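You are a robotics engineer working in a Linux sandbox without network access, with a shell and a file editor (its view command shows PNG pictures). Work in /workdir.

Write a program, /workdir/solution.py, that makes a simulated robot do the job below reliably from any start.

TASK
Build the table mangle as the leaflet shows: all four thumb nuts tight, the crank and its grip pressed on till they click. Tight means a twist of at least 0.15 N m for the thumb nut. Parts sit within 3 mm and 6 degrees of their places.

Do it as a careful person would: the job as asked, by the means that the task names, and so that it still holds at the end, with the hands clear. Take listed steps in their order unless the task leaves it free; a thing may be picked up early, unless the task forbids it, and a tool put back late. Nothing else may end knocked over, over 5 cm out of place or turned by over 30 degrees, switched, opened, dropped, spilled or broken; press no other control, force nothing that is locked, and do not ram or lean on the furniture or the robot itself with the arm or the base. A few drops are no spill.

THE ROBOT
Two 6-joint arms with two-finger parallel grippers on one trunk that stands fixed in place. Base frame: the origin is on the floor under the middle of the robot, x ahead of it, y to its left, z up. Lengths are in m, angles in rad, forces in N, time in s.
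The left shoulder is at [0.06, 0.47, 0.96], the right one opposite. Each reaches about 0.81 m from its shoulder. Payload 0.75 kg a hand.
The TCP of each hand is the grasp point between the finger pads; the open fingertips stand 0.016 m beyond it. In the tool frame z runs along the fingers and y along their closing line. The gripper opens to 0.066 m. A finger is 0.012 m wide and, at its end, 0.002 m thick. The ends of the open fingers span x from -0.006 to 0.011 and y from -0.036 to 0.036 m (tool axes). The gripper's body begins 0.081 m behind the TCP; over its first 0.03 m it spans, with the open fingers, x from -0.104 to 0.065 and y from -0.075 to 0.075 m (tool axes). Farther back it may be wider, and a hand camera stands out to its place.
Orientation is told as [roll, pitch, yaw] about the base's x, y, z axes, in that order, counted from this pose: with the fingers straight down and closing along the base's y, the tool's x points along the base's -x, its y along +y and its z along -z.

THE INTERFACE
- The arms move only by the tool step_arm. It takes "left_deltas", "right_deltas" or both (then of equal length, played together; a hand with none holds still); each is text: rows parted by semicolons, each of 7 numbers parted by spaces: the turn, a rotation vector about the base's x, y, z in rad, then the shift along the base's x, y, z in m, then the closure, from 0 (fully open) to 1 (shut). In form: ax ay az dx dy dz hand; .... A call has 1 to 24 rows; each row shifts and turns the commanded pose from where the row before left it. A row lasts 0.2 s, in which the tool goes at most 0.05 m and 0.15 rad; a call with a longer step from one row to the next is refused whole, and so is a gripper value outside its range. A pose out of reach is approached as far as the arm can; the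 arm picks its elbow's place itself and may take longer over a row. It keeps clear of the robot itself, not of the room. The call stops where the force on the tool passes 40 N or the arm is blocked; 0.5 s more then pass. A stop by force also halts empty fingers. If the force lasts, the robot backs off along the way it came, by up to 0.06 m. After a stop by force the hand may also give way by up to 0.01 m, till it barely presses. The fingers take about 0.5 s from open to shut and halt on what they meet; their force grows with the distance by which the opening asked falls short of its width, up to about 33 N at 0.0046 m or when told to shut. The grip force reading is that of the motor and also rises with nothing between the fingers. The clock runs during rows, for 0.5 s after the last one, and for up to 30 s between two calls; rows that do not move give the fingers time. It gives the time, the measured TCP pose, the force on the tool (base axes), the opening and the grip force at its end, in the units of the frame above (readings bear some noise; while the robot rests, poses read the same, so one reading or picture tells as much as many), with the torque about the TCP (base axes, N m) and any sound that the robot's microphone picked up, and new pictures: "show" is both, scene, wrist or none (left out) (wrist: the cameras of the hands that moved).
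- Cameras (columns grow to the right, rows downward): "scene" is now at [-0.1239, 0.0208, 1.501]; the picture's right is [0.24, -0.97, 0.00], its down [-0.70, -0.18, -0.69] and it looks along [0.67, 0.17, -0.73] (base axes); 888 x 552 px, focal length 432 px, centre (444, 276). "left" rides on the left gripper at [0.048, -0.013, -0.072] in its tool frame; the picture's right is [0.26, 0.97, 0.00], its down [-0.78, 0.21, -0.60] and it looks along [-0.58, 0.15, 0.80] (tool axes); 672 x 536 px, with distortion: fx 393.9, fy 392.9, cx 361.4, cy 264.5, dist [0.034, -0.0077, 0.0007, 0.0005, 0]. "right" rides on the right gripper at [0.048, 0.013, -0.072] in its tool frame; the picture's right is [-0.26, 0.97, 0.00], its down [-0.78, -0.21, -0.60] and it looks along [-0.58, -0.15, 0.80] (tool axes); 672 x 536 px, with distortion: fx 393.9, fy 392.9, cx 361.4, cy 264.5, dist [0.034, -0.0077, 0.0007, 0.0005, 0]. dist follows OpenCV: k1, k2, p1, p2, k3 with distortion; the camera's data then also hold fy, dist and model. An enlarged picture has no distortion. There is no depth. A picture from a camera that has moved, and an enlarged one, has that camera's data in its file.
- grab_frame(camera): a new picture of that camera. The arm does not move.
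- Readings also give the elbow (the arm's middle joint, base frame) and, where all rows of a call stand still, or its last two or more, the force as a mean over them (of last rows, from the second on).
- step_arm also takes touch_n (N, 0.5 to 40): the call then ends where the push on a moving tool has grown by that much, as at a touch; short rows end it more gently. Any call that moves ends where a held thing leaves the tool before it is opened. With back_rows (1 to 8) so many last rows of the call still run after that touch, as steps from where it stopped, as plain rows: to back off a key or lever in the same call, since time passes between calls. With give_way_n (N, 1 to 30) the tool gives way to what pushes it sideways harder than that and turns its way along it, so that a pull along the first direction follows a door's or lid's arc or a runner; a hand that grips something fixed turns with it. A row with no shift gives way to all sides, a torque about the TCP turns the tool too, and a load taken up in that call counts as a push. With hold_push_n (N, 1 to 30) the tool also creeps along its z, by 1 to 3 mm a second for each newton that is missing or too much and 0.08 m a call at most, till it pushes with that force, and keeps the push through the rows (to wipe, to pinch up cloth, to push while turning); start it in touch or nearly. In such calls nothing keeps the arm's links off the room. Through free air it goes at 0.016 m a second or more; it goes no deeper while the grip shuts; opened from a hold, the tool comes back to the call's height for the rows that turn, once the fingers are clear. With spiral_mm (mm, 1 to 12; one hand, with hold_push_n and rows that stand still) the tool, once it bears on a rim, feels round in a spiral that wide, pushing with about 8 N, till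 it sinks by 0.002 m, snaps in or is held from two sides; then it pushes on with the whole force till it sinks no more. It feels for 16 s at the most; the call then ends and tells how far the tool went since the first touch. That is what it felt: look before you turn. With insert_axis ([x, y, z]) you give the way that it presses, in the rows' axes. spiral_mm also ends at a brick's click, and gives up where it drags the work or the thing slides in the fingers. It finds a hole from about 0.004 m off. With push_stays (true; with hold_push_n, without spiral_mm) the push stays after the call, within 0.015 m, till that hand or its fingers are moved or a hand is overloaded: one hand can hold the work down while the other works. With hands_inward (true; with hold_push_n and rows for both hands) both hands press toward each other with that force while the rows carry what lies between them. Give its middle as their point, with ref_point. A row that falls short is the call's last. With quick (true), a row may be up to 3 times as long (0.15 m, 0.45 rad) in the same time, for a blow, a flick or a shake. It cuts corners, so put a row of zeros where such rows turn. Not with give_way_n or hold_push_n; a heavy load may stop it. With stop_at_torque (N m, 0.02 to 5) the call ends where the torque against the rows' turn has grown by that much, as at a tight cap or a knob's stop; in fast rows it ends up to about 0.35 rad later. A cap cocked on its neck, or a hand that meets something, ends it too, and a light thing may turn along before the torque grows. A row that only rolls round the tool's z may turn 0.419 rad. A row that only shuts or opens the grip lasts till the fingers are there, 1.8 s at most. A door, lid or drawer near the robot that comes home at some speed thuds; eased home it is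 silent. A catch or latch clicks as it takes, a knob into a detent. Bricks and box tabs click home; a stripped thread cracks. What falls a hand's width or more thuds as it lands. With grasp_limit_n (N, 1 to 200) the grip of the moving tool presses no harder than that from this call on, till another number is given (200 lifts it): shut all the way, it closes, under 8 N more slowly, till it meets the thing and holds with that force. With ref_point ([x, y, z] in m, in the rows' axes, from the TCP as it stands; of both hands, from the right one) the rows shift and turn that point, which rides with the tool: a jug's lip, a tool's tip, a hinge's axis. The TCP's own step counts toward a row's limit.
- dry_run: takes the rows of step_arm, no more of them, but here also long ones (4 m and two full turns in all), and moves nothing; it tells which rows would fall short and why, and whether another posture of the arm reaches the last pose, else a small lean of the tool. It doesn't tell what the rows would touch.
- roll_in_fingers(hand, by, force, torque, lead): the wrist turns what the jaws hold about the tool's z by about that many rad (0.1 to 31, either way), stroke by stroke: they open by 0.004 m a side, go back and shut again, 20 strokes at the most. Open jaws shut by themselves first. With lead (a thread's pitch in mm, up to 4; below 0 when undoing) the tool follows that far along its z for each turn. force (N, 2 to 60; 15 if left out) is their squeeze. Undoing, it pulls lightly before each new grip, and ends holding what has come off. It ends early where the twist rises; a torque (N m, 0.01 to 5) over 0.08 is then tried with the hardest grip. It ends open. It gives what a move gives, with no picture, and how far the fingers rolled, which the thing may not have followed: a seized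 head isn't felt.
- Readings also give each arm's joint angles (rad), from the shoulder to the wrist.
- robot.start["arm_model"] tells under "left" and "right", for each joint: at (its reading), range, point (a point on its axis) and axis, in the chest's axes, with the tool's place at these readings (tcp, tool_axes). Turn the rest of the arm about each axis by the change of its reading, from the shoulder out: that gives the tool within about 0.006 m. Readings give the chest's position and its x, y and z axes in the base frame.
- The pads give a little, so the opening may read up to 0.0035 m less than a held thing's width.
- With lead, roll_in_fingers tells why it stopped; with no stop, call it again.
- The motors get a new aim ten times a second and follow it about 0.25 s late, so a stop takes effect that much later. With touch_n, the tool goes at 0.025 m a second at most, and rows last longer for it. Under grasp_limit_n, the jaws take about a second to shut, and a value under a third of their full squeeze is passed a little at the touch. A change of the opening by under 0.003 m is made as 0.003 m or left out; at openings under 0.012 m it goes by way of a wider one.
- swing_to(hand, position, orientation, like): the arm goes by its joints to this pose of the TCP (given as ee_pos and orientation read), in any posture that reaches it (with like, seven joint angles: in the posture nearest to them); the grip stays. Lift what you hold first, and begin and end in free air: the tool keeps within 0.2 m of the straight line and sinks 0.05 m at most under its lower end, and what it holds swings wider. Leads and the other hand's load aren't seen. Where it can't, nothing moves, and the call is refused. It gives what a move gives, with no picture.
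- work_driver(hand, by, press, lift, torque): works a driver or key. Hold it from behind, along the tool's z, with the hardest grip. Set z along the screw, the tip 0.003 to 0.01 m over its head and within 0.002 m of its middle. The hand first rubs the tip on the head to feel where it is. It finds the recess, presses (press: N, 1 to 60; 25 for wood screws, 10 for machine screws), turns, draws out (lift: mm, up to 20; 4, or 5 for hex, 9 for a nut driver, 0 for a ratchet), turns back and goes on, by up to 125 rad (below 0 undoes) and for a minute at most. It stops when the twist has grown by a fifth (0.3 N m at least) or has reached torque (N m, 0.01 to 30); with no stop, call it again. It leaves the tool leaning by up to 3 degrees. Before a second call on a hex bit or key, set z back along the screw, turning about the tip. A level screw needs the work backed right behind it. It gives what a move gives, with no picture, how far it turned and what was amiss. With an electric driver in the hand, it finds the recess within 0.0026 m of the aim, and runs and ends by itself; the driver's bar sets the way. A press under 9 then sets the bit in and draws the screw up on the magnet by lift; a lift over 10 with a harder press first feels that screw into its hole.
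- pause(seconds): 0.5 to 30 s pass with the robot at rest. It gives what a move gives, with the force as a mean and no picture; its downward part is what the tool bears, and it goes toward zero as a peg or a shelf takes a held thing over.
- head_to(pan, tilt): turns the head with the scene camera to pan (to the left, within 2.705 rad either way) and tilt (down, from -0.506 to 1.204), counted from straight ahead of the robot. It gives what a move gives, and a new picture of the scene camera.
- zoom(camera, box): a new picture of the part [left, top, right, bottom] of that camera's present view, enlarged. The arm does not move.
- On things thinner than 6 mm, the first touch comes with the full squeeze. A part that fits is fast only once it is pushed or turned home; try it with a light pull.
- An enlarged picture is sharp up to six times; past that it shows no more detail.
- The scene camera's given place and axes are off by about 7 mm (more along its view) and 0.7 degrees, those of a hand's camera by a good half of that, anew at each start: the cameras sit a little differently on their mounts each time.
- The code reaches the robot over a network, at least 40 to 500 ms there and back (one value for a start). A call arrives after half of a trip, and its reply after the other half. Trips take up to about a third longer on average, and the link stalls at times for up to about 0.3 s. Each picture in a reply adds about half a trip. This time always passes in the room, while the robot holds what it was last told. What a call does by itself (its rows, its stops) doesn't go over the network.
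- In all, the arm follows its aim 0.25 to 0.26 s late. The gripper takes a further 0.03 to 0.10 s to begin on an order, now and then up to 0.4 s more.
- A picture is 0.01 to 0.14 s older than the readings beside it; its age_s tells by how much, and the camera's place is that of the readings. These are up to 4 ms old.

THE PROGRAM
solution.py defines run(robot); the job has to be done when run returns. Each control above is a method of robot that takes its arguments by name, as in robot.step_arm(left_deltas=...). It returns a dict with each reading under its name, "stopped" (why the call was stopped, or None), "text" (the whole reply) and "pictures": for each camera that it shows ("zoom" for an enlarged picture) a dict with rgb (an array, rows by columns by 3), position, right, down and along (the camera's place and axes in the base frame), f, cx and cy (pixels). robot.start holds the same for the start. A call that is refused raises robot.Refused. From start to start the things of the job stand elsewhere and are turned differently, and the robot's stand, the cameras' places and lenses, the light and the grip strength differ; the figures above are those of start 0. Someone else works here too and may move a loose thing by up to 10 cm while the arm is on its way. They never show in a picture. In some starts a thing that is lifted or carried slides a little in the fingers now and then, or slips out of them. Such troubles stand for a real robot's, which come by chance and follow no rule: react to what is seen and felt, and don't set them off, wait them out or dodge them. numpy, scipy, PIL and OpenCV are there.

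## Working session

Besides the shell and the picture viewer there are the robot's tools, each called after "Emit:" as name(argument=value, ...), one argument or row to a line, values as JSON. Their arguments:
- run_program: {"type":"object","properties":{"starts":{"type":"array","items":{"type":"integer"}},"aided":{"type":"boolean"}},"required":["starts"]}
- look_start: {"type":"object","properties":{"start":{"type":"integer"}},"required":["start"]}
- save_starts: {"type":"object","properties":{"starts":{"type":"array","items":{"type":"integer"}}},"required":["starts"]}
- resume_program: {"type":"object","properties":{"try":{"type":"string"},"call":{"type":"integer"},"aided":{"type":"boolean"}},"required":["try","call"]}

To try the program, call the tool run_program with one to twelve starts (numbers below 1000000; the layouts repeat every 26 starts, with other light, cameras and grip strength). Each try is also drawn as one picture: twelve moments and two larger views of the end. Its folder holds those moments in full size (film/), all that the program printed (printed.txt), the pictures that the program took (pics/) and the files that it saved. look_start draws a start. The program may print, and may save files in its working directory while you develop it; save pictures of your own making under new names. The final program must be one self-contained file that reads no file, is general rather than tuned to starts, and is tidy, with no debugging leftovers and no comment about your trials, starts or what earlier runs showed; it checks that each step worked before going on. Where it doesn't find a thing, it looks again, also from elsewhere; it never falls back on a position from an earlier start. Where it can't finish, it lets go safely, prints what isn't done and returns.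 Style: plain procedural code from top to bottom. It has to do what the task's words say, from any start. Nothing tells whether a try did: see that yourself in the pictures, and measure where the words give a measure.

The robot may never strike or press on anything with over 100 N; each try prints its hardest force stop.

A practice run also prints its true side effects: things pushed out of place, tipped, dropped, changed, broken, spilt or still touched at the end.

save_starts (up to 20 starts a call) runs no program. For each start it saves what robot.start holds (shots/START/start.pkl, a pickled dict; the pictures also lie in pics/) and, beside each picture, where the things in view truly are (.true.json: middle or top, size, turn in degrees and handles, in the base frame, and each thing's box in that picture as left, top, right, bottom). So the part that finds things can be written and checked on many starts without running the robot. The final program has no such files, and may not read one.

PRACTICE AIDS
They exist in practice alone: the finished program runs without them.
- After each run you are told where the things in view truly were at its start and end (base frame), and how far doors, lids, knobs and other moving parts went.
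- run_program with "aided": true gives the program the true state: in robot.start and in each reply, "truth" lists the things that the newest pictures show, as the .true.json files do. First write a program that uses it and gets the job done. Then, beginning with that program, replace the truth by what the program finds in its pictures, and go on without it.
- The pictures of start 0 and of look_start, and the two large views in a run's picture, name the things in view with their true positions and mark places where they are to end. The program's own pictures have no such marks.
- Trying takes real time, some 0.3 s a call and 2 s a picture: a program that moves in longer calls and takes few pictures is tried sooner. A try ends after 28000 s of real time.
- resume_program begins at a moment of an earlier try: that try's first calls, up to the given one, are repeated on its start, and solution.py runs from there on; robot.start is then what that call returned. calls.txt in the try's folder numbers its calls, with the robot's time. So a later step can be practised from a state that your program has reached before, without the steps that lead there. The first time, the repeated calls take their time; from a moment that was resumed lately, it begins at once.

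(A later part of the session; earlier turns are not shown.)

```bash
cd /workdir; cat src/85_mount.py src/99_run.py
```

```text
# ---------------------------------------------------------------- the leaflet's steps

# The part, the side (and the stud) it goes to, and the parts that guide it.
STEPS = (
    [("drip pan", 0, [("base", 0)])]
    + [("frame", side, [("base", 0)]) for side in BOTH]
    + [("lower bearing", side, [("frame", side)]) for side in BOTH]
    + [(name, 0, [("frame", -1), ("frame", 1)]) for name in ("drive roller", "top roller")]
    + [("upper bearing", side, [("frame", side)]) for side in BOTH]
    + [("buffer", side, [("frame", side), ("upper bearing", side)]) for side in BOTH]
    + [("top bar", 0, [("frame", -1), ("frame", 1)])]
    + [("thumb nut", (side, stud), [("frame", side), ("top bar", 0)]) for stud in (1, -1) for side in BOTH]
    + [("crank", 0, [("drive roller", 0)]), ("grip", 0, [("crank", 0)])])

# In mm: how high a part sits on the frames, how far over its seat it enters its guides, where it is
# lined up anew on the way in, and how far over its seat it may be let go, the hand having no room lower down.
HEIGHTS = {"lower bearing": 36, "drive roller": 59.9, "top roller": 99.9, "upper bearing": 101.1, "buffer": 123.9, "top bar": 143}
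DEPTHS = {"drip pan": 20, "frame": 20, "lower bearing": 107, "drive roller": 91, "top roller": 51, "upper bearing": 42, "buffer": 19,
          "top bar": 15, "thumb nut": 7.2, "crank": 18, "grip": 24.3}
HALTS = {"drip pan": [8], "drive roller": [24], "buffer": [11.5]}
SHORTS = {"lower bearing": (36, 44, 54, 0), "upper bearing": (0, 9, 13, 18), "thumb nut": (5.5,), "drip pan": (3,), "top roller": (3,)}
# These have play in their seats, so they are lined up once more just before they are let go.
CENTRED = ("drip pan", "top roller")
# In N: the pushes that take the crank or grip on over its pin, and those that first take it through a tight mouth.
PINCH_FORCES = (4, 8, 12)
THROAT_FORCES = (4, 7, 9, 11, 12, 12)


def seat_of(cell, step):
    """Where a step's part belongs, going by the parts that guide it, and the way out of that seat."""
    name, place, guides = step
    poses = [cell["mounted"][guide]["pose"] for guide in guides]
    if name in ("drip pan", "frame"):
        return poses[0] @ spot(0, 95 * place, 16.2), Z
    if name == "thumb nut":
        return poses[0] @ spot(24 * place[1], 0, 150.8), poses[0][:3, 2]
    if name == "crank":
        return crank_seat(cell), -poses[0][:3, 1]
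    if name == "grip":
        return pose(carry(poses[0], PIN * MM), turn_between(Y, poses[0][:3, 1])), -poses[0][:3, 1]
    if place:
        return poses[0] @ spot(0, 0, HEIGHTS[name]), poses[0][:3, 2]
    right, left = (carry(T, 145 * MM * Z) for T in poses)
    return pose((right + left) / 2 * [1, 1, 0] + (16.2 + HEIGHTS[name]) * MM * Z, turn_between(Y, unit((left - right) * [1, 1, 0]))), Z


def goals_of(cell, step):
    """The poses in which a step's part may be let go. The crank may go on at a swing, but only held by its hub."""
    name, depth = step[0], DEPTHS[step[0]]
    seat, way = seat_of(cell, step)
    turns = KINDS[name]["same"] + ([turn(np.pi * Z) @ R for R in KINDS[name]["same"]] if name == "top roller" else [])
    turns = [(R, 0) for R in turns] + [(turn(side * swing * DEG * Y), 1 + swing / 120) for side in BOTH for swing in range(15, 140, 15) if name == "crank"]
    return [{"pose": pose(way * short * MM) @ seat @ pose(R=R), "way": way, "travel": (depth - short + 25) * MM, "cost": cost + 0.04 * short,
             "short": short * MM, "turn": pose(R=R), "width": 20 * MM * (name == "crank")} for R, cost in turns for short in SHORTS.get(name, [0])]


def height_over(cell, step, part):
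    seat, way = seat_of(cell, step)
    return (part["pose"][:3, 3] - seat[:3, 3]) @ way


def aim_for(cell, hand, step, goal, height):
    """The tool's pose that puts the held part so high over its seat."""
    seat, way = seat_of(cell, step)
    return pose(way * height + goal.get("dither", 0)) @ seat @ goal["turn"] @ inverse(hand["grasp"])


def guides_of(cell, step):
    return [cell["mounted"][guide] for guide in step[2]]


def loosen(guides, factor=1.0):
    """Takes it that mounted parts may have moved within their play."""
    for guide in guides:
        guide["cov"] = play_of(guide) * factor ** 2


def line_up(cell, hand, step, goal, height, tolerance, attempts):
    """Brings the held part in line with its seat, so high over it. False if the part is lost."""
    lever = np.clip(hand["held"]["shape"]["radius"], 0.03, 0.1)
    for attempt in range(attempts):
        target, mouth, way = aim_for(cell, hand, step, goal, height), hand["grasp"][:3, 3], seat_of(cell, step)[1]
        if norm(misfit(hand, target, mouth, lever, way)[1]) < tolerance + attempt * 0.12 * MM + 0.004 * lever:
            break
        settle(cell, hand, target, 0.8 * tolerance + 0.003 * lever, mouth, lever, way)
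        if not still_held(cell, hand, guides_of(cell, step)):
            return False
    return True


def offer(cell, hand, step, goal):
    """Brings the held part to just outside its seat's mouth. False if the part is lost."""
    for gap, tolerance in ((12, 4), (3, 0.6)):
        height = (DEPTHS[step[0]] + gap) * MM
        glide(cell, hand, aim_for(cell, hand, step, goal, height), 6 * MM)
        if not still_held(cell, hand, guides_of(cell, step)) or not line_up(cell, hand, step, goal, height, tolerance * MM, 6):
            return False
    return True


def off_line(cell, step, part):
    """How far the part's mouth lies to the side of the way into its seat."""
    seat, way = seat_of(cell, step)
    return norm(np.cross(part["pose"][:3, 3] - seat[:3, 3], way))


def rub(cell, hand, step, goal, height, radius):
    """Circles the held part round its aim while it bears lightly on a rim, so that it finds the mouth."""
    way, T = seat_of(cell, step)[1], aim_for(cell, hand, step, goal, height)
    shifts = [turn(way * 4 * np.pi * share) @ unit(np.cross(way, X)) * radius * min(1, 3 * share, 8 - 8 * share) for share in np.linspace(0, 1, 21)]
    trace(cell, hand, [pose(shift) @ T for shift in shifts], contact=True)


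def dither(goal):
    """Sets the aim a little to one side, each time to another."""
    goal["tries"] = goal.get("tries", 0) + 1
    goal["dither"] = turn(goal["way"] * 2.4 * goal["tries"]) @ unit(np.cross(goal["way"], X)) * min(0.4 * goal["tries"], 1.2) * MM


def slide_to(cell, hand, step, goal, height):
    """Slides the held part in to a height. Where it catches, it is circled, or eased off and tried a little to one side."""
    part, way = hand["held"], seat_of(cell, step)[1]
    pace = 2.5 * MM if height > (DEPTHS[step[0]] - 8) * MM else 5 * MM
    for attempt in range(4):
        now = height_over(cell, step, part)
        if attempt % 2:
            rub(cell, hand, step, goal, now - 2.5 * MM, (1 + 0.5 * attempt) * MM)
        elif attempt:
            dither(goal)
            glide(cell, hand, pose(way * 3 * MM) @ tool(hand), 2.5 * MM, contact=True)
            if not still_held(cell, hand, guides_of(cell, step)) or not line_up(cell, hand, step, goal, now + 2.5 * MM, 0.6 * MM, 3):
                return False
        glide(cell, hand, aim_for(cell, hand, step, goal, max(height, now - 10 * MM) - attempt * MM if attempt else height), pace, contact=True)
        if attempt and height_over(cell, step, part) < now - 6 * MM and now - 10 * MM > height:
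            glide(cell, hand, aim_for(cell, hand, step, goal, height), pace, contact=True)
        relax(cell, hand)
        if not still_held(cell, hand, guides_of(cell, step)):
            return False
        in_line = off_line(cell, step, part) < (1.3 if step[0] == "thumb nut" else 4.5) * MM
        if height_over(cell, step, part) < height + 4 * MM and in_line:
            return True
    return False


def slide_in(cell, hand, step, goal):
    """Slides the held part from its seat's mouth to where it is to be let go. False if it catches."""
    name, halts = step[0], [halt * MM for halt in HALTS.get(step[0], [])]
    end = goal["short"] - 1.5 * MM * (name not in CENTRED)
    for height in [h for h in [(DEPTHS[name] - 7) * MM] + halts if h > end] + [end]:
        if not slide_to(cell, hand, step, goal, height):
            return bool(hand["held"]) and name == "buffer" and height_over(cell, step, hand["held"]) < 6 * MM
        if height in halts and not line_up(cell, hand, step, goal, height, 0.9 * MM, 2):
            return False
    return name not in CENTRED or line_up(cell, hand, step, goal, end, 0.45 * MM, 6)


def caught(cell, step, part, reach):
    """Whether the crank or grip is in line with its pin, and at least so far over it."""
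    return height_over(cell, step, part) < DEPTHS[step[0]] * MM - reach and off_line(cell, step, part) < 2.7 * MM


def ease_on(cell, hand, step, goal):
    """Creeps the held crank or grip up to its pin and on over it, till it falls behind its aim. False if it is lost or stops at the mouth."""
    part, way, depth = hand["held"], seat_of(cell, step)[1], DEPTHS[step[0]] * MM
    lead = take_lead(cell, hand, -way)
    for gap in (6.5 * MM, 3 * MM):
        for _ in range(12):
            if height_over(cell, step, part) > depth + gap:
                creep(cell, hand, lead, -1.3 * MM * way, aim_for(cell, hand, step, goal, 0), hand["grasp"][:3, 3])
        if not still_held(cell, hand, guides_of(cell, step)):
            return False
    due, inside = height_over(cell, step, part), False
    for _ in range(36):
        height = height_over(cell, step, part)
        inside = inside or caught(cell, step, part, 4 * MM)
        if due < -2 * MM or height - due > (8 if inside else 3.5) * MM or not inside and height < depth - 4 * MM:
            break
        line = aim_for(cell, hand, step, goal, 0) if height > depth + 0.5 * MM else tool(hand)
        due -= creep(cell, hand, lead, -(2.5 if inside else 1.3) * MM * way, line, hand["grasp"][:3, 3])
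    return inside


def push_on(cell, hand, step, goal):
    """Puts the held crank or grip on its pin, as far as the pinch takes it. One that sticks in its mouth again gets a firmer push.

    False if it is lost, doesn't go on, or has slid so in the fingers that the arm or the wrist is nearly straight.
    """
    part, guides, depth = hand["held"], guides_of(cell, step), DEPTHS[step[0]] * MM
    for attempt in range(7):
        q, left = joints_for(hand, aim_for(cell, hand, step, goal, 0))
        if attempt and (left < 22 * MM or q[4] < 0.2):
            break
        glide(cell, hand, aim_for(cell, hand, step, goal, depth + 12 * MM), 6 * MM)
        if not still_held(cell, hand, guides) or not line_up(cell, hand, step, goal, depth + 12 * MM, 1.5 * MM, 5):
            return False
        way = seat_of(cell, step)[1]
        if ease_on(cell, hand, step, goal):
            press(cell, hand, way, hand["grasp"][:3, 3], PINCH_FORCES)
        elif hand["held"] and attempt and caught(cell, step, part, (2 - 0.5 * attempt) * MM):
            press(cell, hand, way, hand["grasp"][:3, 3], THROAT_FORCES)
        else:
            relax(cell, hand)
        loosen(guides, 1.5 if step[0] == "grip" else 1.0)
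        if not hand["held"] or not still_held(cell, hand, guides):
            return False
        if "snap" in cell["sounds"] or height_over(cell, step, part) < depth / 2 and off_line(cell, step, part) < 4.5 * MM:
            return True
        for _ in range(3):
            if height_over(cell, step, part) < depth + 3 * MM:
                glide(cell, hand, pose(way * (depth + 9 * MM - height_over(cell, step, part))) @ tool(hand), 4 * MM, contact=True)
        if attempt:
            dither(goal)
    return False


def insert(cell, hand, step, goal):
    """Takes the held part to its seat and into it. False if it is lost or doesn't go in."""
    part, guides, depth = hand["held"], guides_of(cell, step), DEPTHS[step[0]]
    cell["sounds"] = ""
    loosen(guides)
    q = reachable(hand, aim_for(cell, hand, step, goal, (depth + 25) * MM))
    if q is None or not travel(cell, hand, q) or not still_held(cell, hand, guides):
        return False
    if step[0] in PUSH_FITS:
        return push_on(cell, hand, step, goal)
    for _ in range(2):
        if not offer(cell, hand, step, goal):
            return False
        if slide_in(cell, hand, step, goal):
            return True
        if hand["held"]:
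            glide(cell, hand, pose(seat_of(cell, step)[1] * ((depth + 12) * MM - height_over(cell, step, part))) @ tool(hand), 5 * MM)
        loosen(guides)
        if not hand["held"] or not still_held(cell, hand, guides):
            return False
    return False


def misplacement(cell, step, part):
    """The shift and the angle between a part and its seat. A buffer may stand a little high till the bar presses it down."""
    seat, name = seat_of(cell, step)[0], step[0]
    seat = seat @ pose(R=turn(swing_of(part) * Y)) if name == "crank" else seat
    turns = [np.eye(3)] + [turn(np.pi * Z)] * (name == "top roller")
    shift = middle_of(part) - carry(seat, part["shape"]["middle"])
    shift[2] -= np.clip(shift[2], 0, 4 * MM) * (name == "buffer")
    return shift, min(turn_apart(name, part["pose"][:3, :3], seat[:3, :3] @ R) for R in turns)


def seated(cell, step, part):
    """Whether a part that was let go sits well enough to go on. Pan and top roller have play, and are to lie in its middle."""
    (shift, angle), name = misplacement(cell, step, part), step[0]
    part["checks"] = part.get("checks", 0) + 1
    if name == "thumb nut":
        return norm(shift[:2]) < 2.5 * MM and shift[2] < 9 * MM and angle < 10 * DEG
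    if name in CENTRED and part["checks"] < 5 and (norm(shift[:2]) > (1.6 + 0.2 * part["checks"]) * MM if name == "drip pan" else abs(shift[1]) > 1.4 * MM):
        return False
    return name in PUSH_FITS or (norm(shift) < 2.5 * MM and angle < 5 * DEG if part["checks"] < 3 else norm(shift) < 4.5 * MM and angle < 8 * DEG)


def find_in_seat(cell, hand, step, part):
    """Finds where on its way into the seat a part that was let go has stopped. False if the pictures don't show it there."""
    if part["name"] == "crank":
        find_swing(cell, part)
        return part["score"] > 0.25
    view, way = look(cell, hand, [part]), seat_of(cell, step)[1]
    if view and part["score"] < 0.5:
        others = without(cell["things"], part) + bodies(hand, T=tool(hand))[:2]
        fits = [search(view, [dict(part, pose=pose(way * height * MM) @ part["pose"])], others) for height in np.arange(4, DEPTHS[step[0]] + 4, 4)]
        best = max(fits, key=lambda fit: fit["score"])
        if best["score"] > max(0.45, part["score"] + 0.15):
            part.update(pose=best["things"][0]["pose"], score=best["score"])
    least = 0.42 if part["name"] == "thumb nut" else 0.25
    if part["name"] in LONG_PARTS or view is None or part["score"] < max(0.35, least):
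        inspect(cell, [part])
    return part["score"] > least


def fit_part(cell, hand, step, goal):
    """Puts the held part into its seat, lets go and checks how it sits."""
    part, name = hand["held"], step[0]
    if not insert(cell, hand, step, goal):
        return False
    let_go(cell, hand, opening_for(hand, tool(hand), hand["pinch"], obstacles_for(cell, hand))[0])
    seat, way = seat_of(cell, step)
    if name in CENTRED:
        part.update(pose=pose(misplacement(cell, step, part)[0] * [1, 1, 0]) @ seat, cov=spread((1.2, 1.5, 1), 0.8))
    elif name == "crank":
        part.update(swung(dict(part, pose=seat), swing_of(part)))
    else:
        part.update(pose=pose(way * 6 * MM * (name == "thumb nut")) @ seat, cov=spread(0.8, 0.8) + np.pad(np.outer(way, way), (0, 3)) * (2 * MM) ** 2)
    part["mounted"] = name in PUSH_FITS
    withdraw(cell, hand)
    found = find_in_seat(cell, hand, step, part)
    if name in PUSH_FITS:
        part["clicked"] = press_home(cell, part, 5 if found else 1)
    if name == "crank":
        find_swing(cell, part)
    part["mounted"] = (found or part.get("clicked", False)) and seated(cell, step, part)
    if part["mounted"] and name == "thumb nut" and not screw_on(cell, part) and not screw_on(cell, part):
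        found = find_in_seat(cell, hand, step, part)
        part["mounted"] = found and height_over(cell, step, part) < 4.8 * MM
    if not found and not part["mounted"]:
        forget(cell, part)
    if part["mounted"]:
        part["cov"] = play_of(part)
        cell["mounted"][step[:2]] = part
    part["astray"] = not part["mounted"]
    return part["mounted"]


def do_step(cell, step):
    """Fetches a step's part and mounts it, trying again where something goes amiss."""
    name, setbacks = step[0], 0
    if name == "grip":
        hang_crank(cell, 10 * DEG)
    for _ in range(30):
        holder = next((hand for hand in cell["hands"].values() if hand["held"]), None)
        if not loose_parts(cell, name):
            search_bench(cell, name)
        parts = [holder["held"]] if holder else [part for part in loose_parts(cell, name) if part.get("astray")] or loose_parts(cell, name)
        routes = [(route, part) for part in parts for route in [plan(cell, part, goals_of(cell, step))] if route]
        route, part = min(routes, key=lambda option: option[0]["cost"] + option[1]["leaning"], default=(None, None))
        doubtful = [] if holder else [part for part in ([part] if route else parts) if is_doubtful(part)]
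        if doubtful:
            study(cell, doubtful[0])
        elif route and not holder:
            pick(cell, part, route)
        elif route and "turn" not in route["stop"]:
            put_down(cell, holder, route["stop"]["pose"])
        elif route and fit_part(cell, holder, step, route["stop"]):
            return True
        else:
            setbacks += 1
            if setbacks > 5:
                break
            if holder and holder["held"] and (not route or setbacks == 3):
                set_aside(cell, holder)
            elif not route and parts and setbacks % 2:
                study(cell, parts[setbacks // 2 % len(parts)])
            elif not route and parts:
                doubt(cell, min(parts, key=lambda part: part["rating"]))
    return False


def finish(cell):
    """Hangs the crank, goes back to nuts that didn't get tight and looks the mangle over. Gives what is amiss."""
    crank, parts = cell["mounted"]["crank", 0], [cell["mounted"][step[:2]] for step in STEPS[:-2]]
    forget(cell, cell["mounted"]["grip", 0])
    crank["shape"] = SHAPES["crank with grip"]
    find_swing(cell, crank)
    amiss = ["the crank doesn't hang down"] * (not hang_crank(cell, 3 * DEG))
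    amiss += ["the %s didn't click" % name for name in PUSH_FITS if not cell["mounted"][name, 0]["clicked"]]
    amiss += ["a thumb nut isn't tight" for nut in parts if not nut.get("tight", True) and not screw_on(cell, nut)]
    for step, part in zip(STEPS, parts):
        if step[0] == "buffer":
            part.update(pose=pose(-height_over(cell, step, part) * Z) @ part["pose"], cov=spread((0.5, 0.5, 2), 0.5))
    inspect(cell, parts)
    for step, part in zip(STEPS, parts):
        shift, angle = misplacement(cell, step, part)
        amiss += ["the %s seems to sit off its place" % step[0]] * bool(norm(shift) > 3 * MM or angle > 6 * DEG)
    return amiss


def build(cell):
    """Goes through the leaflet's steps. Gives what is amiss at the end."""
    for index, step in enumerate(STEPS):
        if not do_step(cell, step):
            return ["the %s isn't mounted" % later[0] for later in STEPS[index:]]
    return finish(cell)


def run(robot):
    cell = set_up(robot)
    if cell is None:
        print("Not done: the bench wasn't found, so nothing is mounted.")
        return
    try:
        amiss = build(cell)
    except robot.Refused as refusal:
        amiss = ["the robot refused a move (%s)" % refusal] + ["the %s isn't mounted" % step[0] for step in STEPS if step[:2] not in cell["mounted"]]
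    for hand in cell["hands"].values():
        if hand["held"]:
            set_aside(cell, hand)
        park(cell, hand)
    print("Not done: %s." % "; ".join(amiss) if amiss else "The mangle is built.")
```

```bash
cd /workdir; cat src/60_plan.py src/80_handle.py
```

```text
# ---------------------------------------------------------------- planning

HOVER = 45 * MM
NEVER = 1e4
RELAY_COST = 6.0
LEAST_ROOM = 0.6 * MM
GRASPS, CLEAR = {}, {}


def grasps_of(name):
    """All grasps of a kind of part: the tool's poses in the part's frame, their widths and costs."""
    if name not in GRASPS:
        rows = []
        for centre, line, width, depth, cost in KINDS[name]["pinches"]:
            for y in (line, -line):
                x = unit(np.cross(y, Z if abs(y[2]) < 0.9 else Y))
                for spin in spins(Y, 36):
                    R = np.column_stack([x, y, np.cross(x, y)]) @ spin
                    if name not in ("drive roller", "top roller") or R[2, 2] < -0.7:
                        rows.append((pose(np.array(centre) * MM + R @ (depth * MM * Z - TIP), R), width * MM, cost))
        GRASPS[name] = [np.array(column) for column in zip(*rows)]
    return GRASPS[name]


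def posture_cost(hand, T, floor):
    """How awkward the poses T are for an arm; NEVER where it can't reach or dips under the floor."""
    q, left = joints_for(hand, T)
    margin = np.minimum(q - JOINT_RANGE[:, 0] - [0, 0, 0, 0, 0.1, 0], JOINT_RANGE[:, 1] - q)
    corners = np.vstack([SHAPES["palm"]["corners"], SHAPES["wrist"]["corners"]])
    lowest = T[..., 2, 3] + (T[..., 2, :3] @ corners.T).min(-1)
    tight = (ramp(margin, np.array([0, 0, 0, 0.8, 0.45, 0.5]) + 1e-6, 0) ** 2).sum(-1)
    cost = 2 * tight + 4 * ramp(left, 0.045, 0.008) ** 2 + 0.6 * np.arccos(np.clip(-T[..., 2, 2], -1, 1)) ** 2 \
        + 0.04 * (q[..., 3] ** 2 + q[..., 5] ** 2)
    return np.where((left > 0.008) & (margin.min(-1) > 0.04) & (lowest > floor + 3 * MM), cost, NEVER)


def room_at(hand, T, width, obstacles, limit=5 * MM):
    """How much room the hand has at a pose. Its body, being less surely placed, counts as nearer."""
    q = reachable(hand, T)
    if q is None:
        return -1.0
    for k, body in enumerate(bodies(hand, q, width, T)[:5]):
        scale = 1 if k < 2 else 2.5
        limit = gap_to(body, obstacles, limit * scale) / scale
        if limit <= 0:
            break
    return limit


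def backed(T, distance):
    return T @ pose(-distance * Z)


def opening_for(hand, T, width, obstacles):
    """How wide to open at a grasp, and the room that leaves on the way in or out."""
    best = (-1.0, width)
    for extra in (14 * MM, 10 * MM, 6.5 * MM):
        room = 5 * MM
        for distance in (0, 10 * MM, 22 * MM, HOVER):
            room = room_at(hand, backed(T, distance), min(width + extra, OPENING), obstacles, room) if room > best[0] else room
        best = max(best, (room, min(width + extra, OPENING)))
        if room > 3.2 * MM:
            break
    return best[1], best[0]


def stop_cost(hand, stop, grasp, width, obstacles, part):
    """What it costs to take or leave a part at a stop, and to move it along the stop's way. Less room will do for one that is already held."""
    T = stop["pose"] @ grasp
    if room_at(hand, T, width + 6.5 * MM, obstacles, MM) < LEAST_ROOM * (1 if part else 0.1):
        return NEVER
    room = opening_for(hand, T, width, obstacles + part)[1]
    for distance in np.linspace(0, stop["travel"], 2 + int(stop["travel"] / (25 * MM)))[1:]:
        room = room_at(hand, pose(stop["way"] * distance) @ T, width, obstacles, room) if room > 0 else room
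    return NEVER if room < LEAST_ROOM * (1 if part else 0.1) else 2.5 * ramp(room, 3.2 * MM, MM) ** 2 + 8 * (room < MM)


def free_spots(cell, part, obstacles):
    """A few places on the board with room for a part, where the arms reach well. A frame needs room only for its foot."""
    radius, spots = 0.04 if part["name"] == "frame" else part["shape"]["radius"], []
    points = np.vstack([carry(t["pose"], t["shape"]["wire"]) for t in obstacles if t["name"] in KINDS or t["name"] in ("holders", "base")])
    grid = np.array([(x, y, 0) for x in np.arange(-0.225, 0.07, 0.01) for y in np.arange(-0.365, 0.37, 0.01)])
    room = cKDTree(points[:, :2]).query(grid[:, :2])[0] - radius
    for thing in obstacles:
        if thing["name"] in ("base", "drip pan"):
            local = carry(inverse(thing["pose"]), grid)[:, :2]
            room[np.all((local > thing["shape"]["low"][:2]) & (local < thing["shape"]["high"][:2]), axis=1)] = -1
    reaches = np.array([np.linalg.norm((grid - hand["shoulder"])[:, :2], axis=1) for hand in cell["hands"].values()])
    inside = np.array([edge_distance(point) for point in grid]) > radius + 6 * MM
    for reach, count in ((reaches.max(0), 3), (reaches[0], 1), (reaches[1], 1)):
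        cost = np.where(inside & (room > 6 * MM), 10 * np.maximum(reach, 0.5) + 1.5 * ramp(room, 0.035, 0) ** 2, NEVER)
        for _ in range(count):
            for spot_ in spots:
                cost[np.linalg.norm(grid - spot_, axis=1) < 0.035] = NEVER
            if cost.min() < NEVER:
                spots.append(grid[cost.argmin()])
    return spots


def lift_for(cell, part):
    """How far a part has to be lifted to come free. Only on the base can it be between guides."""
    lift, others = HOVER, without(cell["things"], part)
    while np.all(np.abs(middle_of(part)[:2]) < [0.06, 0.113]) and gap_to(dict(part, pose=pose((lift - 12 * MM) * Z) @ part["pose"]), others, 3 * MM) < 3 * MM:
        lift += 10 * MM
    return lift


def lowered(name, R, place):
    """The pose of a part, turned by R, that touches the board at a place."""
    T = centred(name, R, place)
    return pose(-Z * carry(T, SHAPES[name]["corners"])[:, 2].min()) @ T


def resting_poses(cell, part, obstacles):
    """Where a part can be put down for a while: where it lay, on the board, in its rack, or the pan across the racked rollers."""
    name, rests = part["name"], [part["lay"]] if "lay" in part and gap_to(dict(part, pose=pose(2 * MM * Z) @ part["lay"]), obstacles, MM) > 0 else []
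    racked = [t for t in obstacles if t["name"].endswith("roller") and norm(t["pose"][:3, 3] - KINDS[t["name"]]["homes"][0][:3, 3]) < 8 * MM]
    if name == "drip pan" and len(racked) == 2:
        rests += [spot(-156.2, y, 44, turn(yaw * DEG * Z)) for y in (-25, 0) for yaw in (0, 90, 180, 270)]
    if name.endswith("roller"):
        return rests + KINDS[name]["homes"]
    turns = spins(Z, 12) if name == "frame" else lying_turns(name, 12)
    return rests + [lowered(name, R, place) for place in free_spots(cell, part, obstacles) for R in turns]


def cheapest_chain(cost, own, rests):
    """The cheapest series of (stop, arm, grasp) from the first stop, by way of rests, to a goal."""
    goals = 1 + rests
    levels = [cost[goals:].min(0)]
    leaving = []
    for _ in range(2 if rests else 0):
        leaving.append((cost[1:goals] + own + levels[-1]).reshape(rests, -1))
        levels.append(np.minimum(levels[0], (cost[1:goals] + RELAY_COST + leaving[-1].min(1)[:, None, None]).min(0)))
    total = cost[0] + own + levels[-1]
    (arm, grasp), stop, chain = np.unravel_index(total.argmin(), total.shape), 0, []
    for level in range(len(levels) - 1, -1, -1):
        chain.append((stop, arm, grasp))
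        if levels[level][arm, grasp] >= levels[0][arm, grasp]:
            return total.min(), chain + [(goals + cost[goals:, arm, grasp].argmin(), arm, grasp)]
        rest = (cost[1:goals, arm, grasp] + leaving[level - 1].min(1)).argmin()
        chain.append((1 + rest, arm, grasp))
        stop, (arm, grasp) = 1 + rest, np.unravel_index(leaving[level - 1][rest].argmin(), total.shape)


def rough_costs(hands, stop, grasps, widths):
    """What each grasp costs each arm at a stop, going only by its reach and the board under the fingers.

    At a seat it also counts that a stretched arm is unsteady, and for a way in from the side where the camera looks.
    """
    T, floor, sideways = stop["pose"] @ grasps, stop.get("floor", 0.0), abs(stop["way"][2]) < 0.5
    tips = T[:, 2, 3] + T[:, 2, :3] @ TIP - np.abs(T[:, 2, 1]) * (widths / 2 + 4 * MM) - np.abs(T[:, 2, 0]) * 4.5 * MM
    possible = (T[:, 2, 2] < 0.15) & (tips > floor) & (widths > stop.get("width", 0))
    cost = np.full((len(hands), len(grasps)), NEVER, np.float32)
    for arm, hand in enumerate(hands):
        blind = ramp(T[possible, :3, :3] @ hand["mount"][:3, 2] @ stop["way"], -0.35, 0.35) * sideways
        stretched = ramp(joints_for(hand, T[possible])[1], *((0.075, 0.015) if sideways else (0.035, 0.008))) ** 2 * ("turn" in stop)
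        cost[arm, possible] = stop["cost"] + 3 * blind + 12 * stretched + np.maximum(
            *(posture_cost(hand, pose(stop["way"] * distance) @ T[possible], floor) for distance in (0, stop["travel"])))
    return cost


def fits_round(name, g):
    """Whether the hand, in the part's grasp number g, stays clear of the part itself."""
    if (name, g) not in CLEAR:
        T, width = grasps_of(name)[0][g], grasps_of(name)[1][g] + 2.4 * MM
        hand = [thing_at("left finger", T @ pose(Y * width / 2)), thing_at("right finger", T @ pose(-Y * width / 2)), thing_at("palm", T)]
        CLEAR[name, g] = gap_to(thing_at(name, np.eye(4)), hand, MM) > 0.3 * MM
    return CLEAR[name, g]


def best_chain(cost, own, rests, extra_cost, limit):
    """The cheapest chain and its cost. Only entries that matter get their extra cost, which is slow to find."""
    checked = np.zeros(cost.shape, bool)
    cost += np.float32(0.15)
    for count in range(3000):
        if count % 50 == 0:
            columns = np.nonzero((cost.min(1) < NEVER / 2).sum(0) > 1)[0]
            table = np.ascontiguousarray(cost[:, :, columns])
        total, chain = cheapest_chain(table, own[columns].astype(np.float32), rests) if len(columns) else (NEVER, [])
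        if total > limit:
            break
        unchecked = [(k, arm, column) for k, arm, column in chain if not checked[k, arm, columns[column]]]
        if not unchecked:
            return total, [(k, arm, columns[column]) for k, arm, column in chain]
        for k, arm, column in sorted(unchecked, key=lambda entry: 0 < entry[0] <= rests):
            entry = (k, arm, columns[column])
            extra = extra_cost(*entry)
            cost[entry] += extra - 0.15
            checked[entry], table[:, :, column] = True, cost[:, :, columns[column]]
            if cost[entry] > NEVER / 2:
                break
    return NEVER, None


def plan(cell, part, goals):
    """How to get a part to one of the goals, putting it down on the way for a new grasp where needed.

    Gives the hand, the grasp and its width for the first stretch, and the goal or the resting pose at
    which that stretch ends. None if there is no way.
    """
    hands, obstacles = list(cell["hands"].values()), without(cell["things"], part) + screens_of(cell)[:3]
    grasps, widths, own = grasps_of(part["name"])
    holder = next((k for k, hand in enumerate(hands) if hand["held"] is part), None)
    if holder is not None:
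        grasps, widths, own = np.r_[grasps, [inverse(hands[holder]["grasp"])]], np.r_[widths, hands[holder]["pinch"]], np.r_[own, NEVER]
    known, route = {}, None

    def extra_cost(k, arm, g):
        if k == 0 and holder is not None:
            return 0.0
        if own[g] < NEVER and not fits_round(part["name"], g):
            cost[:, :, g] = NEVER
            return 0.0
        key = (k == 0, arm, round(widths[g], 4), np.round(stops[k]["pose"] @ grasps[g], 4).tobytes())
        if key not in known:
            known[key] = stop_cost(hands[arm], stops[k], grasps[g], widths[g], obstacles, [dict(part, pose=stops[k]["pose"])] * int(own[g] < NEVER))
        return known[key]

    for with_rests in (False, True):
        rests = resting_poses(cell, part, obstacles) if with_rests else []
        stops = [{"pose": T, "way": Z, "travel": HOVER, "cost": 0.0} for T in [part["pose"]] + rests] + goals
        stops[0]["travel"] = lift_for(cell, part)
        stops[0]["floor"] = -10 * MM if edge_distance(middle_of(part)) < part["shape"]["radius"] + 15 * MM else 0.0
        cost = np.array([rough_costs(hands, stop, grasps, widths) for stop in stops])
        if holder is not None:
            cost[0] = NEVER
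            cost[0, holder, -1] = -NEVER
        for grasp, arm in part.get("failed", []):
            cost[0, arm] += 1.0 * (np.abs(grasps - grasp).max((1, 2)) < 0.3) * (holder is None)
        total, chain = best_chain(cost, own, len(rests), extra_cost, route["cost"] if route else NEVER / 2)
        if chain:
            k, arm, g = chain[1]
            route = {"hand": hands[arm], "grasp": grasps[g], "width": widths[g], "stop": stops[k], "cost": total, "stretches": len(chain) // 2}
        if total < RELAY_COST + 2:
            break
    return route


def arm_room(cell, hand, q, obstacles, limit):
    parts = bodies(hand, q)
    held = [dict(hand["held"], pose=parts[2]["pose"] @ hand["grasp"])] if hand["held"] else []
    for body in held + parts[:5]:
        limit = gap_to(body, obstacles, limit)
    return limit


def joint_line(hand, a, b):
    """Points on the straight line between two postures, one for each row."""
    poses = [links(hand, a + (b - a) * share)[2] for share in np.linspace(0, 1, 9)]
    count = 1 + int(8 * max(max(norm(Q[:3, 3] - P[:3, 3]) / 0.03, norm(turn_vector(Q[:3, :3] @ P[:3, :3].T)) / 0.115) for P, Q in zip(poses, poses[1:])))
    return [a + (b - a) * k / count for k in range(1, count + 1)]


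def travel(cell, hand, goal):
    """Takes the arm through free air to a posture, raising it from the shoulder as far as is needed."""
    obstacles = without(cell["things"], hand["held"]) + screens_of(cell, hand)
    ends = [(links(hand, q)[2][:3, 3], arm_room(cell, hand, q, obstacles, 0.025)) for q in (hand["q"], goal)]
    tucks = [np.array([0, -a, b, 0, 0, 0]) for a, b in ((0, 0), (0.08, 0), (0.18, 0), (0.32, 0.05), (0.5, 0.2), (0.75, 0.4))]
    best = (-np.inf, None)
    for up, down in sorted(((a, b) for a in tucks for b in tucks), key=lambda pair: -1.3 * pair[0][1] - pair[1][1] + abs(pair[0][1] - pair[1][1])):
        corners, path, spare = [hand["q"], hand["q"] + up, goal + down, goal], [], 0.0
        for a, b in zip(corners, corners[1:]):
            path += joint_line(hand, a, b) + [b] * (b is not goal) if norm(b - a) > 1e-9 else []
        for q in path[:-1]:
            point = links(hand, q)[2][:3, 3]
            needed = min([0.022] + [room - 3 * MM + 0.15 * norm(point - end) for end, room in ends])
            spare = min(spare, arm_room(cell, hand, q, obstacles, 0.025) - needed)
            if spare <= best[0]:
                break
        if spare > best[0]:
            best = (spare, path)
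        if spare >= 0:
            break
    return not follow(cell, hand, best[1] or [goal])["stopped"]


# ---------------------------------------------------------------- taking and leaving parts

def obstacles_for(cell, hand):
    return without(cell["things"], hand["held"]) + screens_of(cell)[:3]


def forget(cell, part):
    cell["things"] = without(cell["things"], part)


def confirm(cell, hand, part):
    """Looks at a loose part from close by. False if it doesn't lie as it was thought to."""
    before = part["pose"]
    part["cov"] = LEANING if part["leaning"] else RESTING
    view = look(cell, hand, [part])
    if view is None:
        return False
    screens = screens_of(cell, hand) + fixed_fingers(hand)
    if part["shape"]["radius"] < 0.05:
        others = without(cell["things"], part) + screens
        view = with_masks(view, others)
        rating = fitted([view], part, others)["rating"]
        for rival in identify(view, part["name"], project(view, middle_of(part))[0], others, rating < 0.45)[:1]:
            if rival["rating"] > max(0.3, rating + (0.12 if part.get("studied") else 0.04)) and gap_to(rival, [t for t in others if t["name"] in KINDS], MM) > -3 * MM:
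                part.update(pose=rival["pose"], leaning=rival["leaning"], cov=LEANING if rival["leaning"] else RESTING, score=1.0, studied=False)
                rating = rival["rating"]
        part.update(rating=rating, score=part["score"] * (rating > 0.2))
    if part["score"] < 0.3:
        forget(cell, part)
        find_parts(cell, [view], screens)
        return False
    return norm(middle_of(part) - carry(before, part["shape"]["middle"])) < 8 * MM and norm(turn_vector(part["pose"][:3, :3] @ before[:3, :3].T)) < 12 * DEG


def pinched(hand, part, grasp):
    """The part's pose in the tool's frame once the fingers have centred and squared it."""
    T = inverse(tool(hand)) @ part["pose"]
    middle, line, axis = carry(T @ grasp, TIP), T[:3, :3] @ grasp[:3, 1], T[:3, :3] @ KINDS[part["name"]].get("axis", grasp[:3, 1])
    squared = turn_between(axis, unit(axis * [1, 0, 1])) if abs(axis[1]) < 0.5 else turn_between(line, Y)
    return nudge(np.r_[0, -middle[1], 0, turn_vector(squared)], middle) @ T


def holds(hand):
    return hand["width"] > max(0.6 * hand["pinch"] - 2 * MM, 0.4 * MM) or hand["pinch"] < 4 * MM


def let_go(cell, hand, width):
    part = hand["held"]
    relax(cell, hand)
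    if part:
        hand["held"], part["rides"] = None, False
    set_fingers(cell, hand, width)


def withdraw(cell, hand, distance=HOVER):
    glide(cell, hand, backed(tool(hand), 12 * MM), 5 * MM)
    glide(cell, hand, backed(tool(hand), distance - 12 * MM), 12 * MM)


def reach_for(cell, hand, part, grasp, width):
    """Brings the open fingers round a part. False if the part isn't as it was thought to be."""
    park(cell, other_hand(cell, hand))
    set_fingers(cell, hand, OPENING)
    for _ in range(2):
        q = reachable(hand, backed(part["pose"] @ grasp, HOVER))
        if q is None or not travel(cell, hand, q):
            return False
        if norm(rig_of(hand)["cov"].diagonal()[:3]) < (9 * MM) ** 2:
            break
        look(cell, hand)
    if not (look(cell, hand, [part]) if part.get("mounted") or part.pop("astray", False) else confirm(cell, hand, part)):
        return False
    opening, room = opening_for(hand, part["pose"] @ grasp, width, obstacles_for(cell, hand))
    if room < 0.5 * MM:
        return False
    set_fingers(cell, hand, opening)
    for distance in (16 * MM, 0):
        glide(cell, hand, backed(part["pose"] @ grasp, distance), 6 * MM)
        for _ in range(3):
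            if not look(cell, hand, [part]) or part["score"] < 0.25 and part["count"] > 30:
                withdraw(cell, hand, HOVER - distance)
                return False
            goal, loose = backed(part["pose"] @ grasp, distance), tool(hand)[:3, 2] if distance else tool(hand)[:3, 1] * 0.5
            miss = norm(misfit(hand, goal, TIP, 0.02, loose)[1])
            if miss > 1.0 * MM:
                settle(cell, hand, goal, 0.8 * MM, TIP, 0.02, loose)
            if miss < 3 * MM:
                break
    return True


def pick(cell, part, route):
    """Takes a part as the route says and lifts it. False if that didn't work."""
    hand, grasp, width = route["hand"], route["grasp"], route["width"]
    part.setdefault("failed", []).append((grasp, list(cell["hands"]).index(hand["side"])))
    if not reach_for(cell, hand, part, grasp, width):
        return False
    opening = hand["width"]
    hand.update(pinch=width, grasp=pinched(hand, part, grasp))
    set_fingers(cell, hand, 0.0)
    if not holds(hand) or hand["width"] > width + 3 * MM:
        let_go(cell, hand, opening)
        withdraw(cell, hand)
        return False
    R = block_diag(*[tool(hand)[:3, :3]] * 2)
    hand["held"] = part
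    if not part["leaning"] and middle_of(part)[2] < 0.08 and lift_for(cell, part) <= HOVER:
        part["lay"] = part["pose"]
    part.update(rides=True, failed=[], leaning=False, best=0.6, cov=R @ spread((1.2, 0.5, 1.2), (2.5, 3, 1.5)) @ R.T)
    carry_along(hand)
    glide(cell, hand, pose(lift_for(cell, part) * Z) @ tool(hand), 6 * MM)
    return still_held(cell, hand)


def still_held(cell, hand, focus=()):
    """Looks at what the hand holds. If it has slipped out, the hand opens and the part counts as missing."""
    part = hand["held"]
    part["cov"] = part["cov"] + slip_of(hand, 0.7, 1.2)
    if holds(hand):
        look(cell, hand, focus)
        if holds(hand) and (hand["pinch"] > 4 * MM or part.get("score", 1) > 0.25):
            return True
    hand["held"] = None
    forget(cell, part)
    set_fingers(cell, hand, min(OPENING, hand["pinch"] + 10 * MM))
    return False


def put_down(cell, hand, rest):
    """Leaves the held part at a resting pose."""
    part = hand["held"]

    def target(height):
        return pose(height * Z) @ rest @ inverse(hand["grasp"])

    q = reachable(hand, target(HOVER))
    if q is None or not travel(cell, hand, q) or not still_held(cell, hand):
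        return
    glide(cell, hand, target(8 * MM))
    if not still_held(cell, hand):
        return
    settle(cell, hand, target(5 * MM), 1.5 * MM)
    glide(cell, hand, target(-1.5 * MM), 3 * MM, contact=True)
    opening = opening_for(hand, tool(hand), hand["pinch"], obstacles_for(cell, hand))[0]
    let_go(cell, hand, opening)
    part.update(pose=pose((middle_of(part) - carry(rest, part["shape"]["middle"])) * [1, 1, 0]) @ rest, cov=RESTING, rating=1.0)
    withdraw(cell, hand)


def set_aside(cell, hand):
    """Lowers the held part onto a free spot, if need be just as it hangs, and lets go."""
    part, obstacles = hand["held"], obstacles_for(cell, hand)
    rests = [lowered(part["name"], yaw @ part["pose"][:3, :3], place) for place in free_spots(cell, part, obstacles) for yaw in spins(Z, 12)]
    rests = [pose(height * MM * Z) @ T for height in (0, 5, 12, 25) for T in rests + resting_poses(cell, part, obstacles)]
    for rest in rests:
        T = rest @ inverse(hand["grasp"])
        if hand["held"] and posture_cost(hand, pose(HOVER * Z) @ T, 0) < NEVER and room_at(hand, T, hand["pinch"] + 6 * MM, obstacles) > LEAST_ROOM:
            put_down(cell, hand, rest)
    part.update(leaning=True, studied=False)
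```

```bash
cd /workdir; cat src/20_models.py; grep -n "screens_of" src/*.py
```

```text
# ---------------------------------------------------------------- the bench, the parts and the hands (mm)
# Parts are drawn as they stand in the finished mangle: x to the back, y to the left, z up.

BOTH = (-1, 1)
PIN = np.array([0, -21.7, -50.1])


def span(half, middle=0.0):
    return middle - half, middle + half


def frame_leg(side):
    return solid([(side * x, s * y, z) for s in BOTH for x, y, z in (
        (8.6, 8, 36), (36, 8, 36), (8.6, 8, 141.2), (36, 8, 141.2), (9.8, 6.8, 143), (34.8, 6.8, 143))])


def roller(stub):
    return shape([rod(20, span(80), Y, bevels=(2, 2)), rod(8, (80, 113), Y), rod(8, (-113, -80), Y)]
                 + [rod(5, (-133, -113), Y, bevels=(0.5, 0))] * stub, spacing=1.5)


def crank(*more):
    return shape([rod(11, (-22, 0), Y), block(span(6.6), (-21.7, -14.2), (-58, -6), foot=0.7, corner=0.7), rod(4, (-46, -21.7), Y, PIN * Z, (0.6, 0)), *more],
                 [hole(6, (0, 0, 0), Y), hole(6, (0, -22, 0), -Y)], spacing=0.7)


def pan():
    """The pan: four walls, a floor, and the edges of its rounded foot and rolled rim."""
    walls = [block(span(0.7, s * 48.3), span(77), (0, 19.6)) for s in BOTH] + [block(span(48), span(0.7, s * 77.3), (0, 19.6)) for s in BOTH]
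    hull = shape([solid(oblong(span(48.5), span(77.2), 1, 6) + oblong(span(50.2), span(78.7), 20.1, 7))],
                 [mark(oblong(span(47.4), span(76.4), 20.1, 5), Z)], spacing=1.5)
    return dict(shape(walls + [block(span(48), span(77), (0, 1.5))], spacing=2), **{key: hull[key] for key in EDGE_KEYS})


def finger(side):
    """A finger, its pad in the plane y = 0. Only the outline near its tip is matched in pictures."""
    wedge = solid([(x, side * y, 16) for x in (-1.55, 8.35) for y in (0.14, 1.86)]
                  + [(x, side * y, -36) for x in (-19.8, 18.75) for y in (5.1, 24.7)])
    root = solid([(x, side * y, z) for z, xs, ys in ((-36, (-20, 20), (5, 26)), (-42, (-27, 27), (5, 31)), (-52, (-28, 28), (5, 33)),
                                                     (-70, (-24, 24), (5, 33))) for x in xs for y in ys])
    model = shape([wedge, root], spacing=0.8)
    keep = model["points"][:, 2] > -22 * MM
    return dict(model, **{key: model[key][keep] for key in EDGE_KEYS if key != "sharp"}, sharp=np.zeros(keep.sum(), bool))


SHAPES = {
    "board": shape([block((-230.4, 69.8), span(369.8), (-10, 0))], spacing=3),
    "holders": shape(
        [block(span(43, 5.2), span(15, y), (0, 14.1)) for y in (255, 330)]
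        + [block(span(3.3, x + s * 12.4), span(4.9, y), (0, 26.3), top=0.6) for x in (-121.2, -191.2) for y in (-100, 100) for s in BOTH]
        + [block(span(9.1, x), span(4.9, y), (0, 16)) for x in (-121.2, -191.2) for y in (-100, 100)]
        + [rod(4.6, (0, 9.4), at=(35.3, -347, 0)), block((-18.4, -8.8), span(7.8, -347), (0, 13.5))],
        [square(span(37, 5.2), span(9, y), 14.11) for y in (255, 330)], spacing=1.5),
    "base": shape(
        [block(span(59.8), span(112.3), (3.5, 16.2), top=1.5, corner=1.6)]
        + [block(span(41.6), span(13.5, s * 95), (16.2, 36), top=1.3) for s in BOTH]
        + [block(span(2, s * 53.3), span(49.7), (16.2, 22), top=1) for s in BOTH],
        [square(span(37.6), span(9.5, s * 95), 36.01) for s in BOTH], spacing=1.5),
    "drip pan": pan(),
    "frame": shape([block(span(36), span(8), (0, 36))] + [frame_leg(s) for s in BOTH]
                   + [rod(3, (143, 158), at=(s * 24, 0, 0), bevels=(0, 0.9)) for s in BOTH], spacing=1.0),
    "lower bearing": shape(
        [block(span(8.05), span(13.6), (0, 15.9))]
        + [block((s * 8.05, s * 16), (t * 8.6, t * 13.6), (0, 15.9)) for s in BOTH for t in BOTH]
        + [block((s * 8.6, s * 16), (t * 8.6, t * 13.6), (15.9, 22.7), top=1.2) for s in BOTH for t in BOTH], spacing=0.7),
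    "upper bearing": shape(
        [block(span(8.05), span(13.6), (6.8, 22.8)), rod(3, (22.8, 31.8), bevels=(0, 0.9))]
        + [block((s * 8.05, s * 16), (t * 8.6, t * 13.6), (6.8, 22.8)) for s in BOTH for t in BOTH]
        + [block((s * 8.6, s * 16), (t * 8.6, t * 13.6), (0, 6.8), foot=1.2) for s in BOTH for t in BOTH], spacing=0.7),
    "drive roller": roller(1),
    "top roller": roller(0),
    "buffer": shape([block(span(7.9), span(13.9), (0, 17.6))], [hole(3.85, (0, 0, 17.6), Z), hole(3.85, (0, 0, 0), -Z)], spacing=0.7),
    "top bar": shape(
        [block(span(35.8), (s * 83.2, s * 106.9), (0, 7.8)) for s in BOTH]
        + [block(span(14.7), span(83.2), (0, 7.7)), block(span(8), span(60), (7.7, 25.8), top=2.1)],
        [hole(3.95, (s * 24, t * 95, 7.8), Z) for s in BOTH for t in BOTH], spacing=1.2),
    "thumb nut": shape([rod(8.05, (0, 3.8)), rod(10.8, (3.8, 14.9))], [hole(3.95, (0, 0, 14.9), Z), hole(3.95, (0, 0, 0), -Z)], spacing=0.7),
    "crank": crank(),
    "grip": shape([rod(11, (-40.3, 0), Y, bevels=(3.05, 0))], [hole(5.2, (0, 0, 0), Y)], spacing=0.7),
    "crank with grip": crank(rod(11, (-41, -1), Y, PIN, (3, 0))),
    "table": shape([block((-236, 330), span(388), (-40, -10))], spacing=8),
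    "leaflet": shape([solid([(x + back, y, z) for x, z in ((84, -10), (176, 288)) for y in (-232, 204) for back in (0, 40)])], spacing=8),
    "palm": shape([block((-36, 40), span(76), (-94, -66)), block((42, 66), span(12), (-91, -68)), block((-28, 28), span(28), (-140, -94)),
                   solid([(x, y, z) for y in span(29) for x, z in ((-28, -108), (-28, -125), (-66, -128), (-106, -107), (-93, -83), (-55, -100))])],
                  spacing=4),
    "wrist": shape([block(span(38), span(36), (-222, -135))], spacing=6),
    "forearm": shape([block(span(30), span(38), (-110, 15)), block(span(27), span(30), (-300, -110))], spacing=8),
    "upper arm": shape([block((-65, 35), span(45), (0, 340))], spacing=12),
    "platform": shape([block((-300, 183), span(700), (-170, -124))] + [rod(72, (-124, 25), at=(60, s * 470, 0)) for s in BOTH], spacing=8),
    "left finger": finger(1),
    "right finger": finger(-1),
}
src/55_look.py:11:def screens_of(cell, but=None):
src/55_look.py:126:    screens = screens_of(cell, hand) + [dict(body, margin=0.6 * MM) for body in bodies(hand, T=tool(hand))[:2]]
src/60_plan.py:203:    hands, obstacles = list(cell["hands"].values()), without(cell["things"], part) + screens_of(cell)[:3]
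src/60_plan.py:258:    obstacles = without(cell["things"], hand["held"]) + screens_of(cell, hand)
src/70_survey.py:50:    views, bench, screens = [dict(view, rides=True) for view in views], fixed(cell["things"]), screens_of(cell)
src/70_survey.py:70:        fit = match(views, [thing], without(cell["things"], thing) + screens_of(cell), None, (4,), gap=3.0)
src/70_survey.py:74:        find_parts(cell, views, screens_of(cell))
src/70_survey.py:82:    fit = search(dict(view, rides=True), fixed(built), screens_of(cell) + without(cell["things"], *built), rig)
src/70_survey.py:95:    fit = match(views, things, screens_of(cell), {"pivot": views[0]["pose"][:3, 3], "cov": spread(1.5, 0.1)}, (10, 6, 4))
src/70_survey.py:111:    obstacles, camera = cell["things"] + screens_of(cell)[:3], hand["mount"]
src/70_survey.py:122:            return view and dict(view, screens=screens_of(cell, hand)[3:] + fixed_fingers(hand))
src/70_survey.py:152:    find_parts(cell, views, screens_of(cell)[:3], [name], [dict(part, cov=LEANING if part["leaning"] else RESTING)])
src/70_survey.py:168:            find_parts(cell, views_round(cell, place, 0.3), screens_of(cell)[:3], [name])
src/70_survey.py:197:                find_parts(cell, list(filter(None, views)), screens_of(cell)[:3])
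src/80_handle.py:6:    return without(cell["things"], hand["held"]) + screens_of(cell)[:3]
src/80_handle.py:20:    screens = screens_of(cell, hand) + fixed_fingers(hand)
src/83_nuts.py:28:    obstacles, options = without(cell["things"], nut) + screens_of(cell)[:3], []
src/84_crank.py:41:    views = [dict(mangle_view(cell, (-180, -20)), screens=screens_of(cell)[3:])] + [side_view] * bool(side_view)
src/84_crank.py:43:    others = without(cell["things"], crank, *built) + screens_of(cell)[:3]
src/84_crank.py:51:    obstacles, swing = without(cell["things"], crank) + screens_of(cell)[:3], swing_of(crank)
src/84_crank.py:100:    obstacles, width, options = without(cell["things"], part) + screens_of(cell)[:3], FACES[part["name"]][1] * MM, []
src/devtail.py:56:    os.makedirs("ov", exist_ok=True); draw(r, cell["things"] + bodies(hand, T=tool(hand))[:2], screens_of(cell, hand), "ov/%04d.jpg" % DEV["calls"])
src/devtail.py:89:    draw(DEV["head"], cell["things"], screens_of(cell), "ov/%04d.jpg" % DEV["calls"])
```

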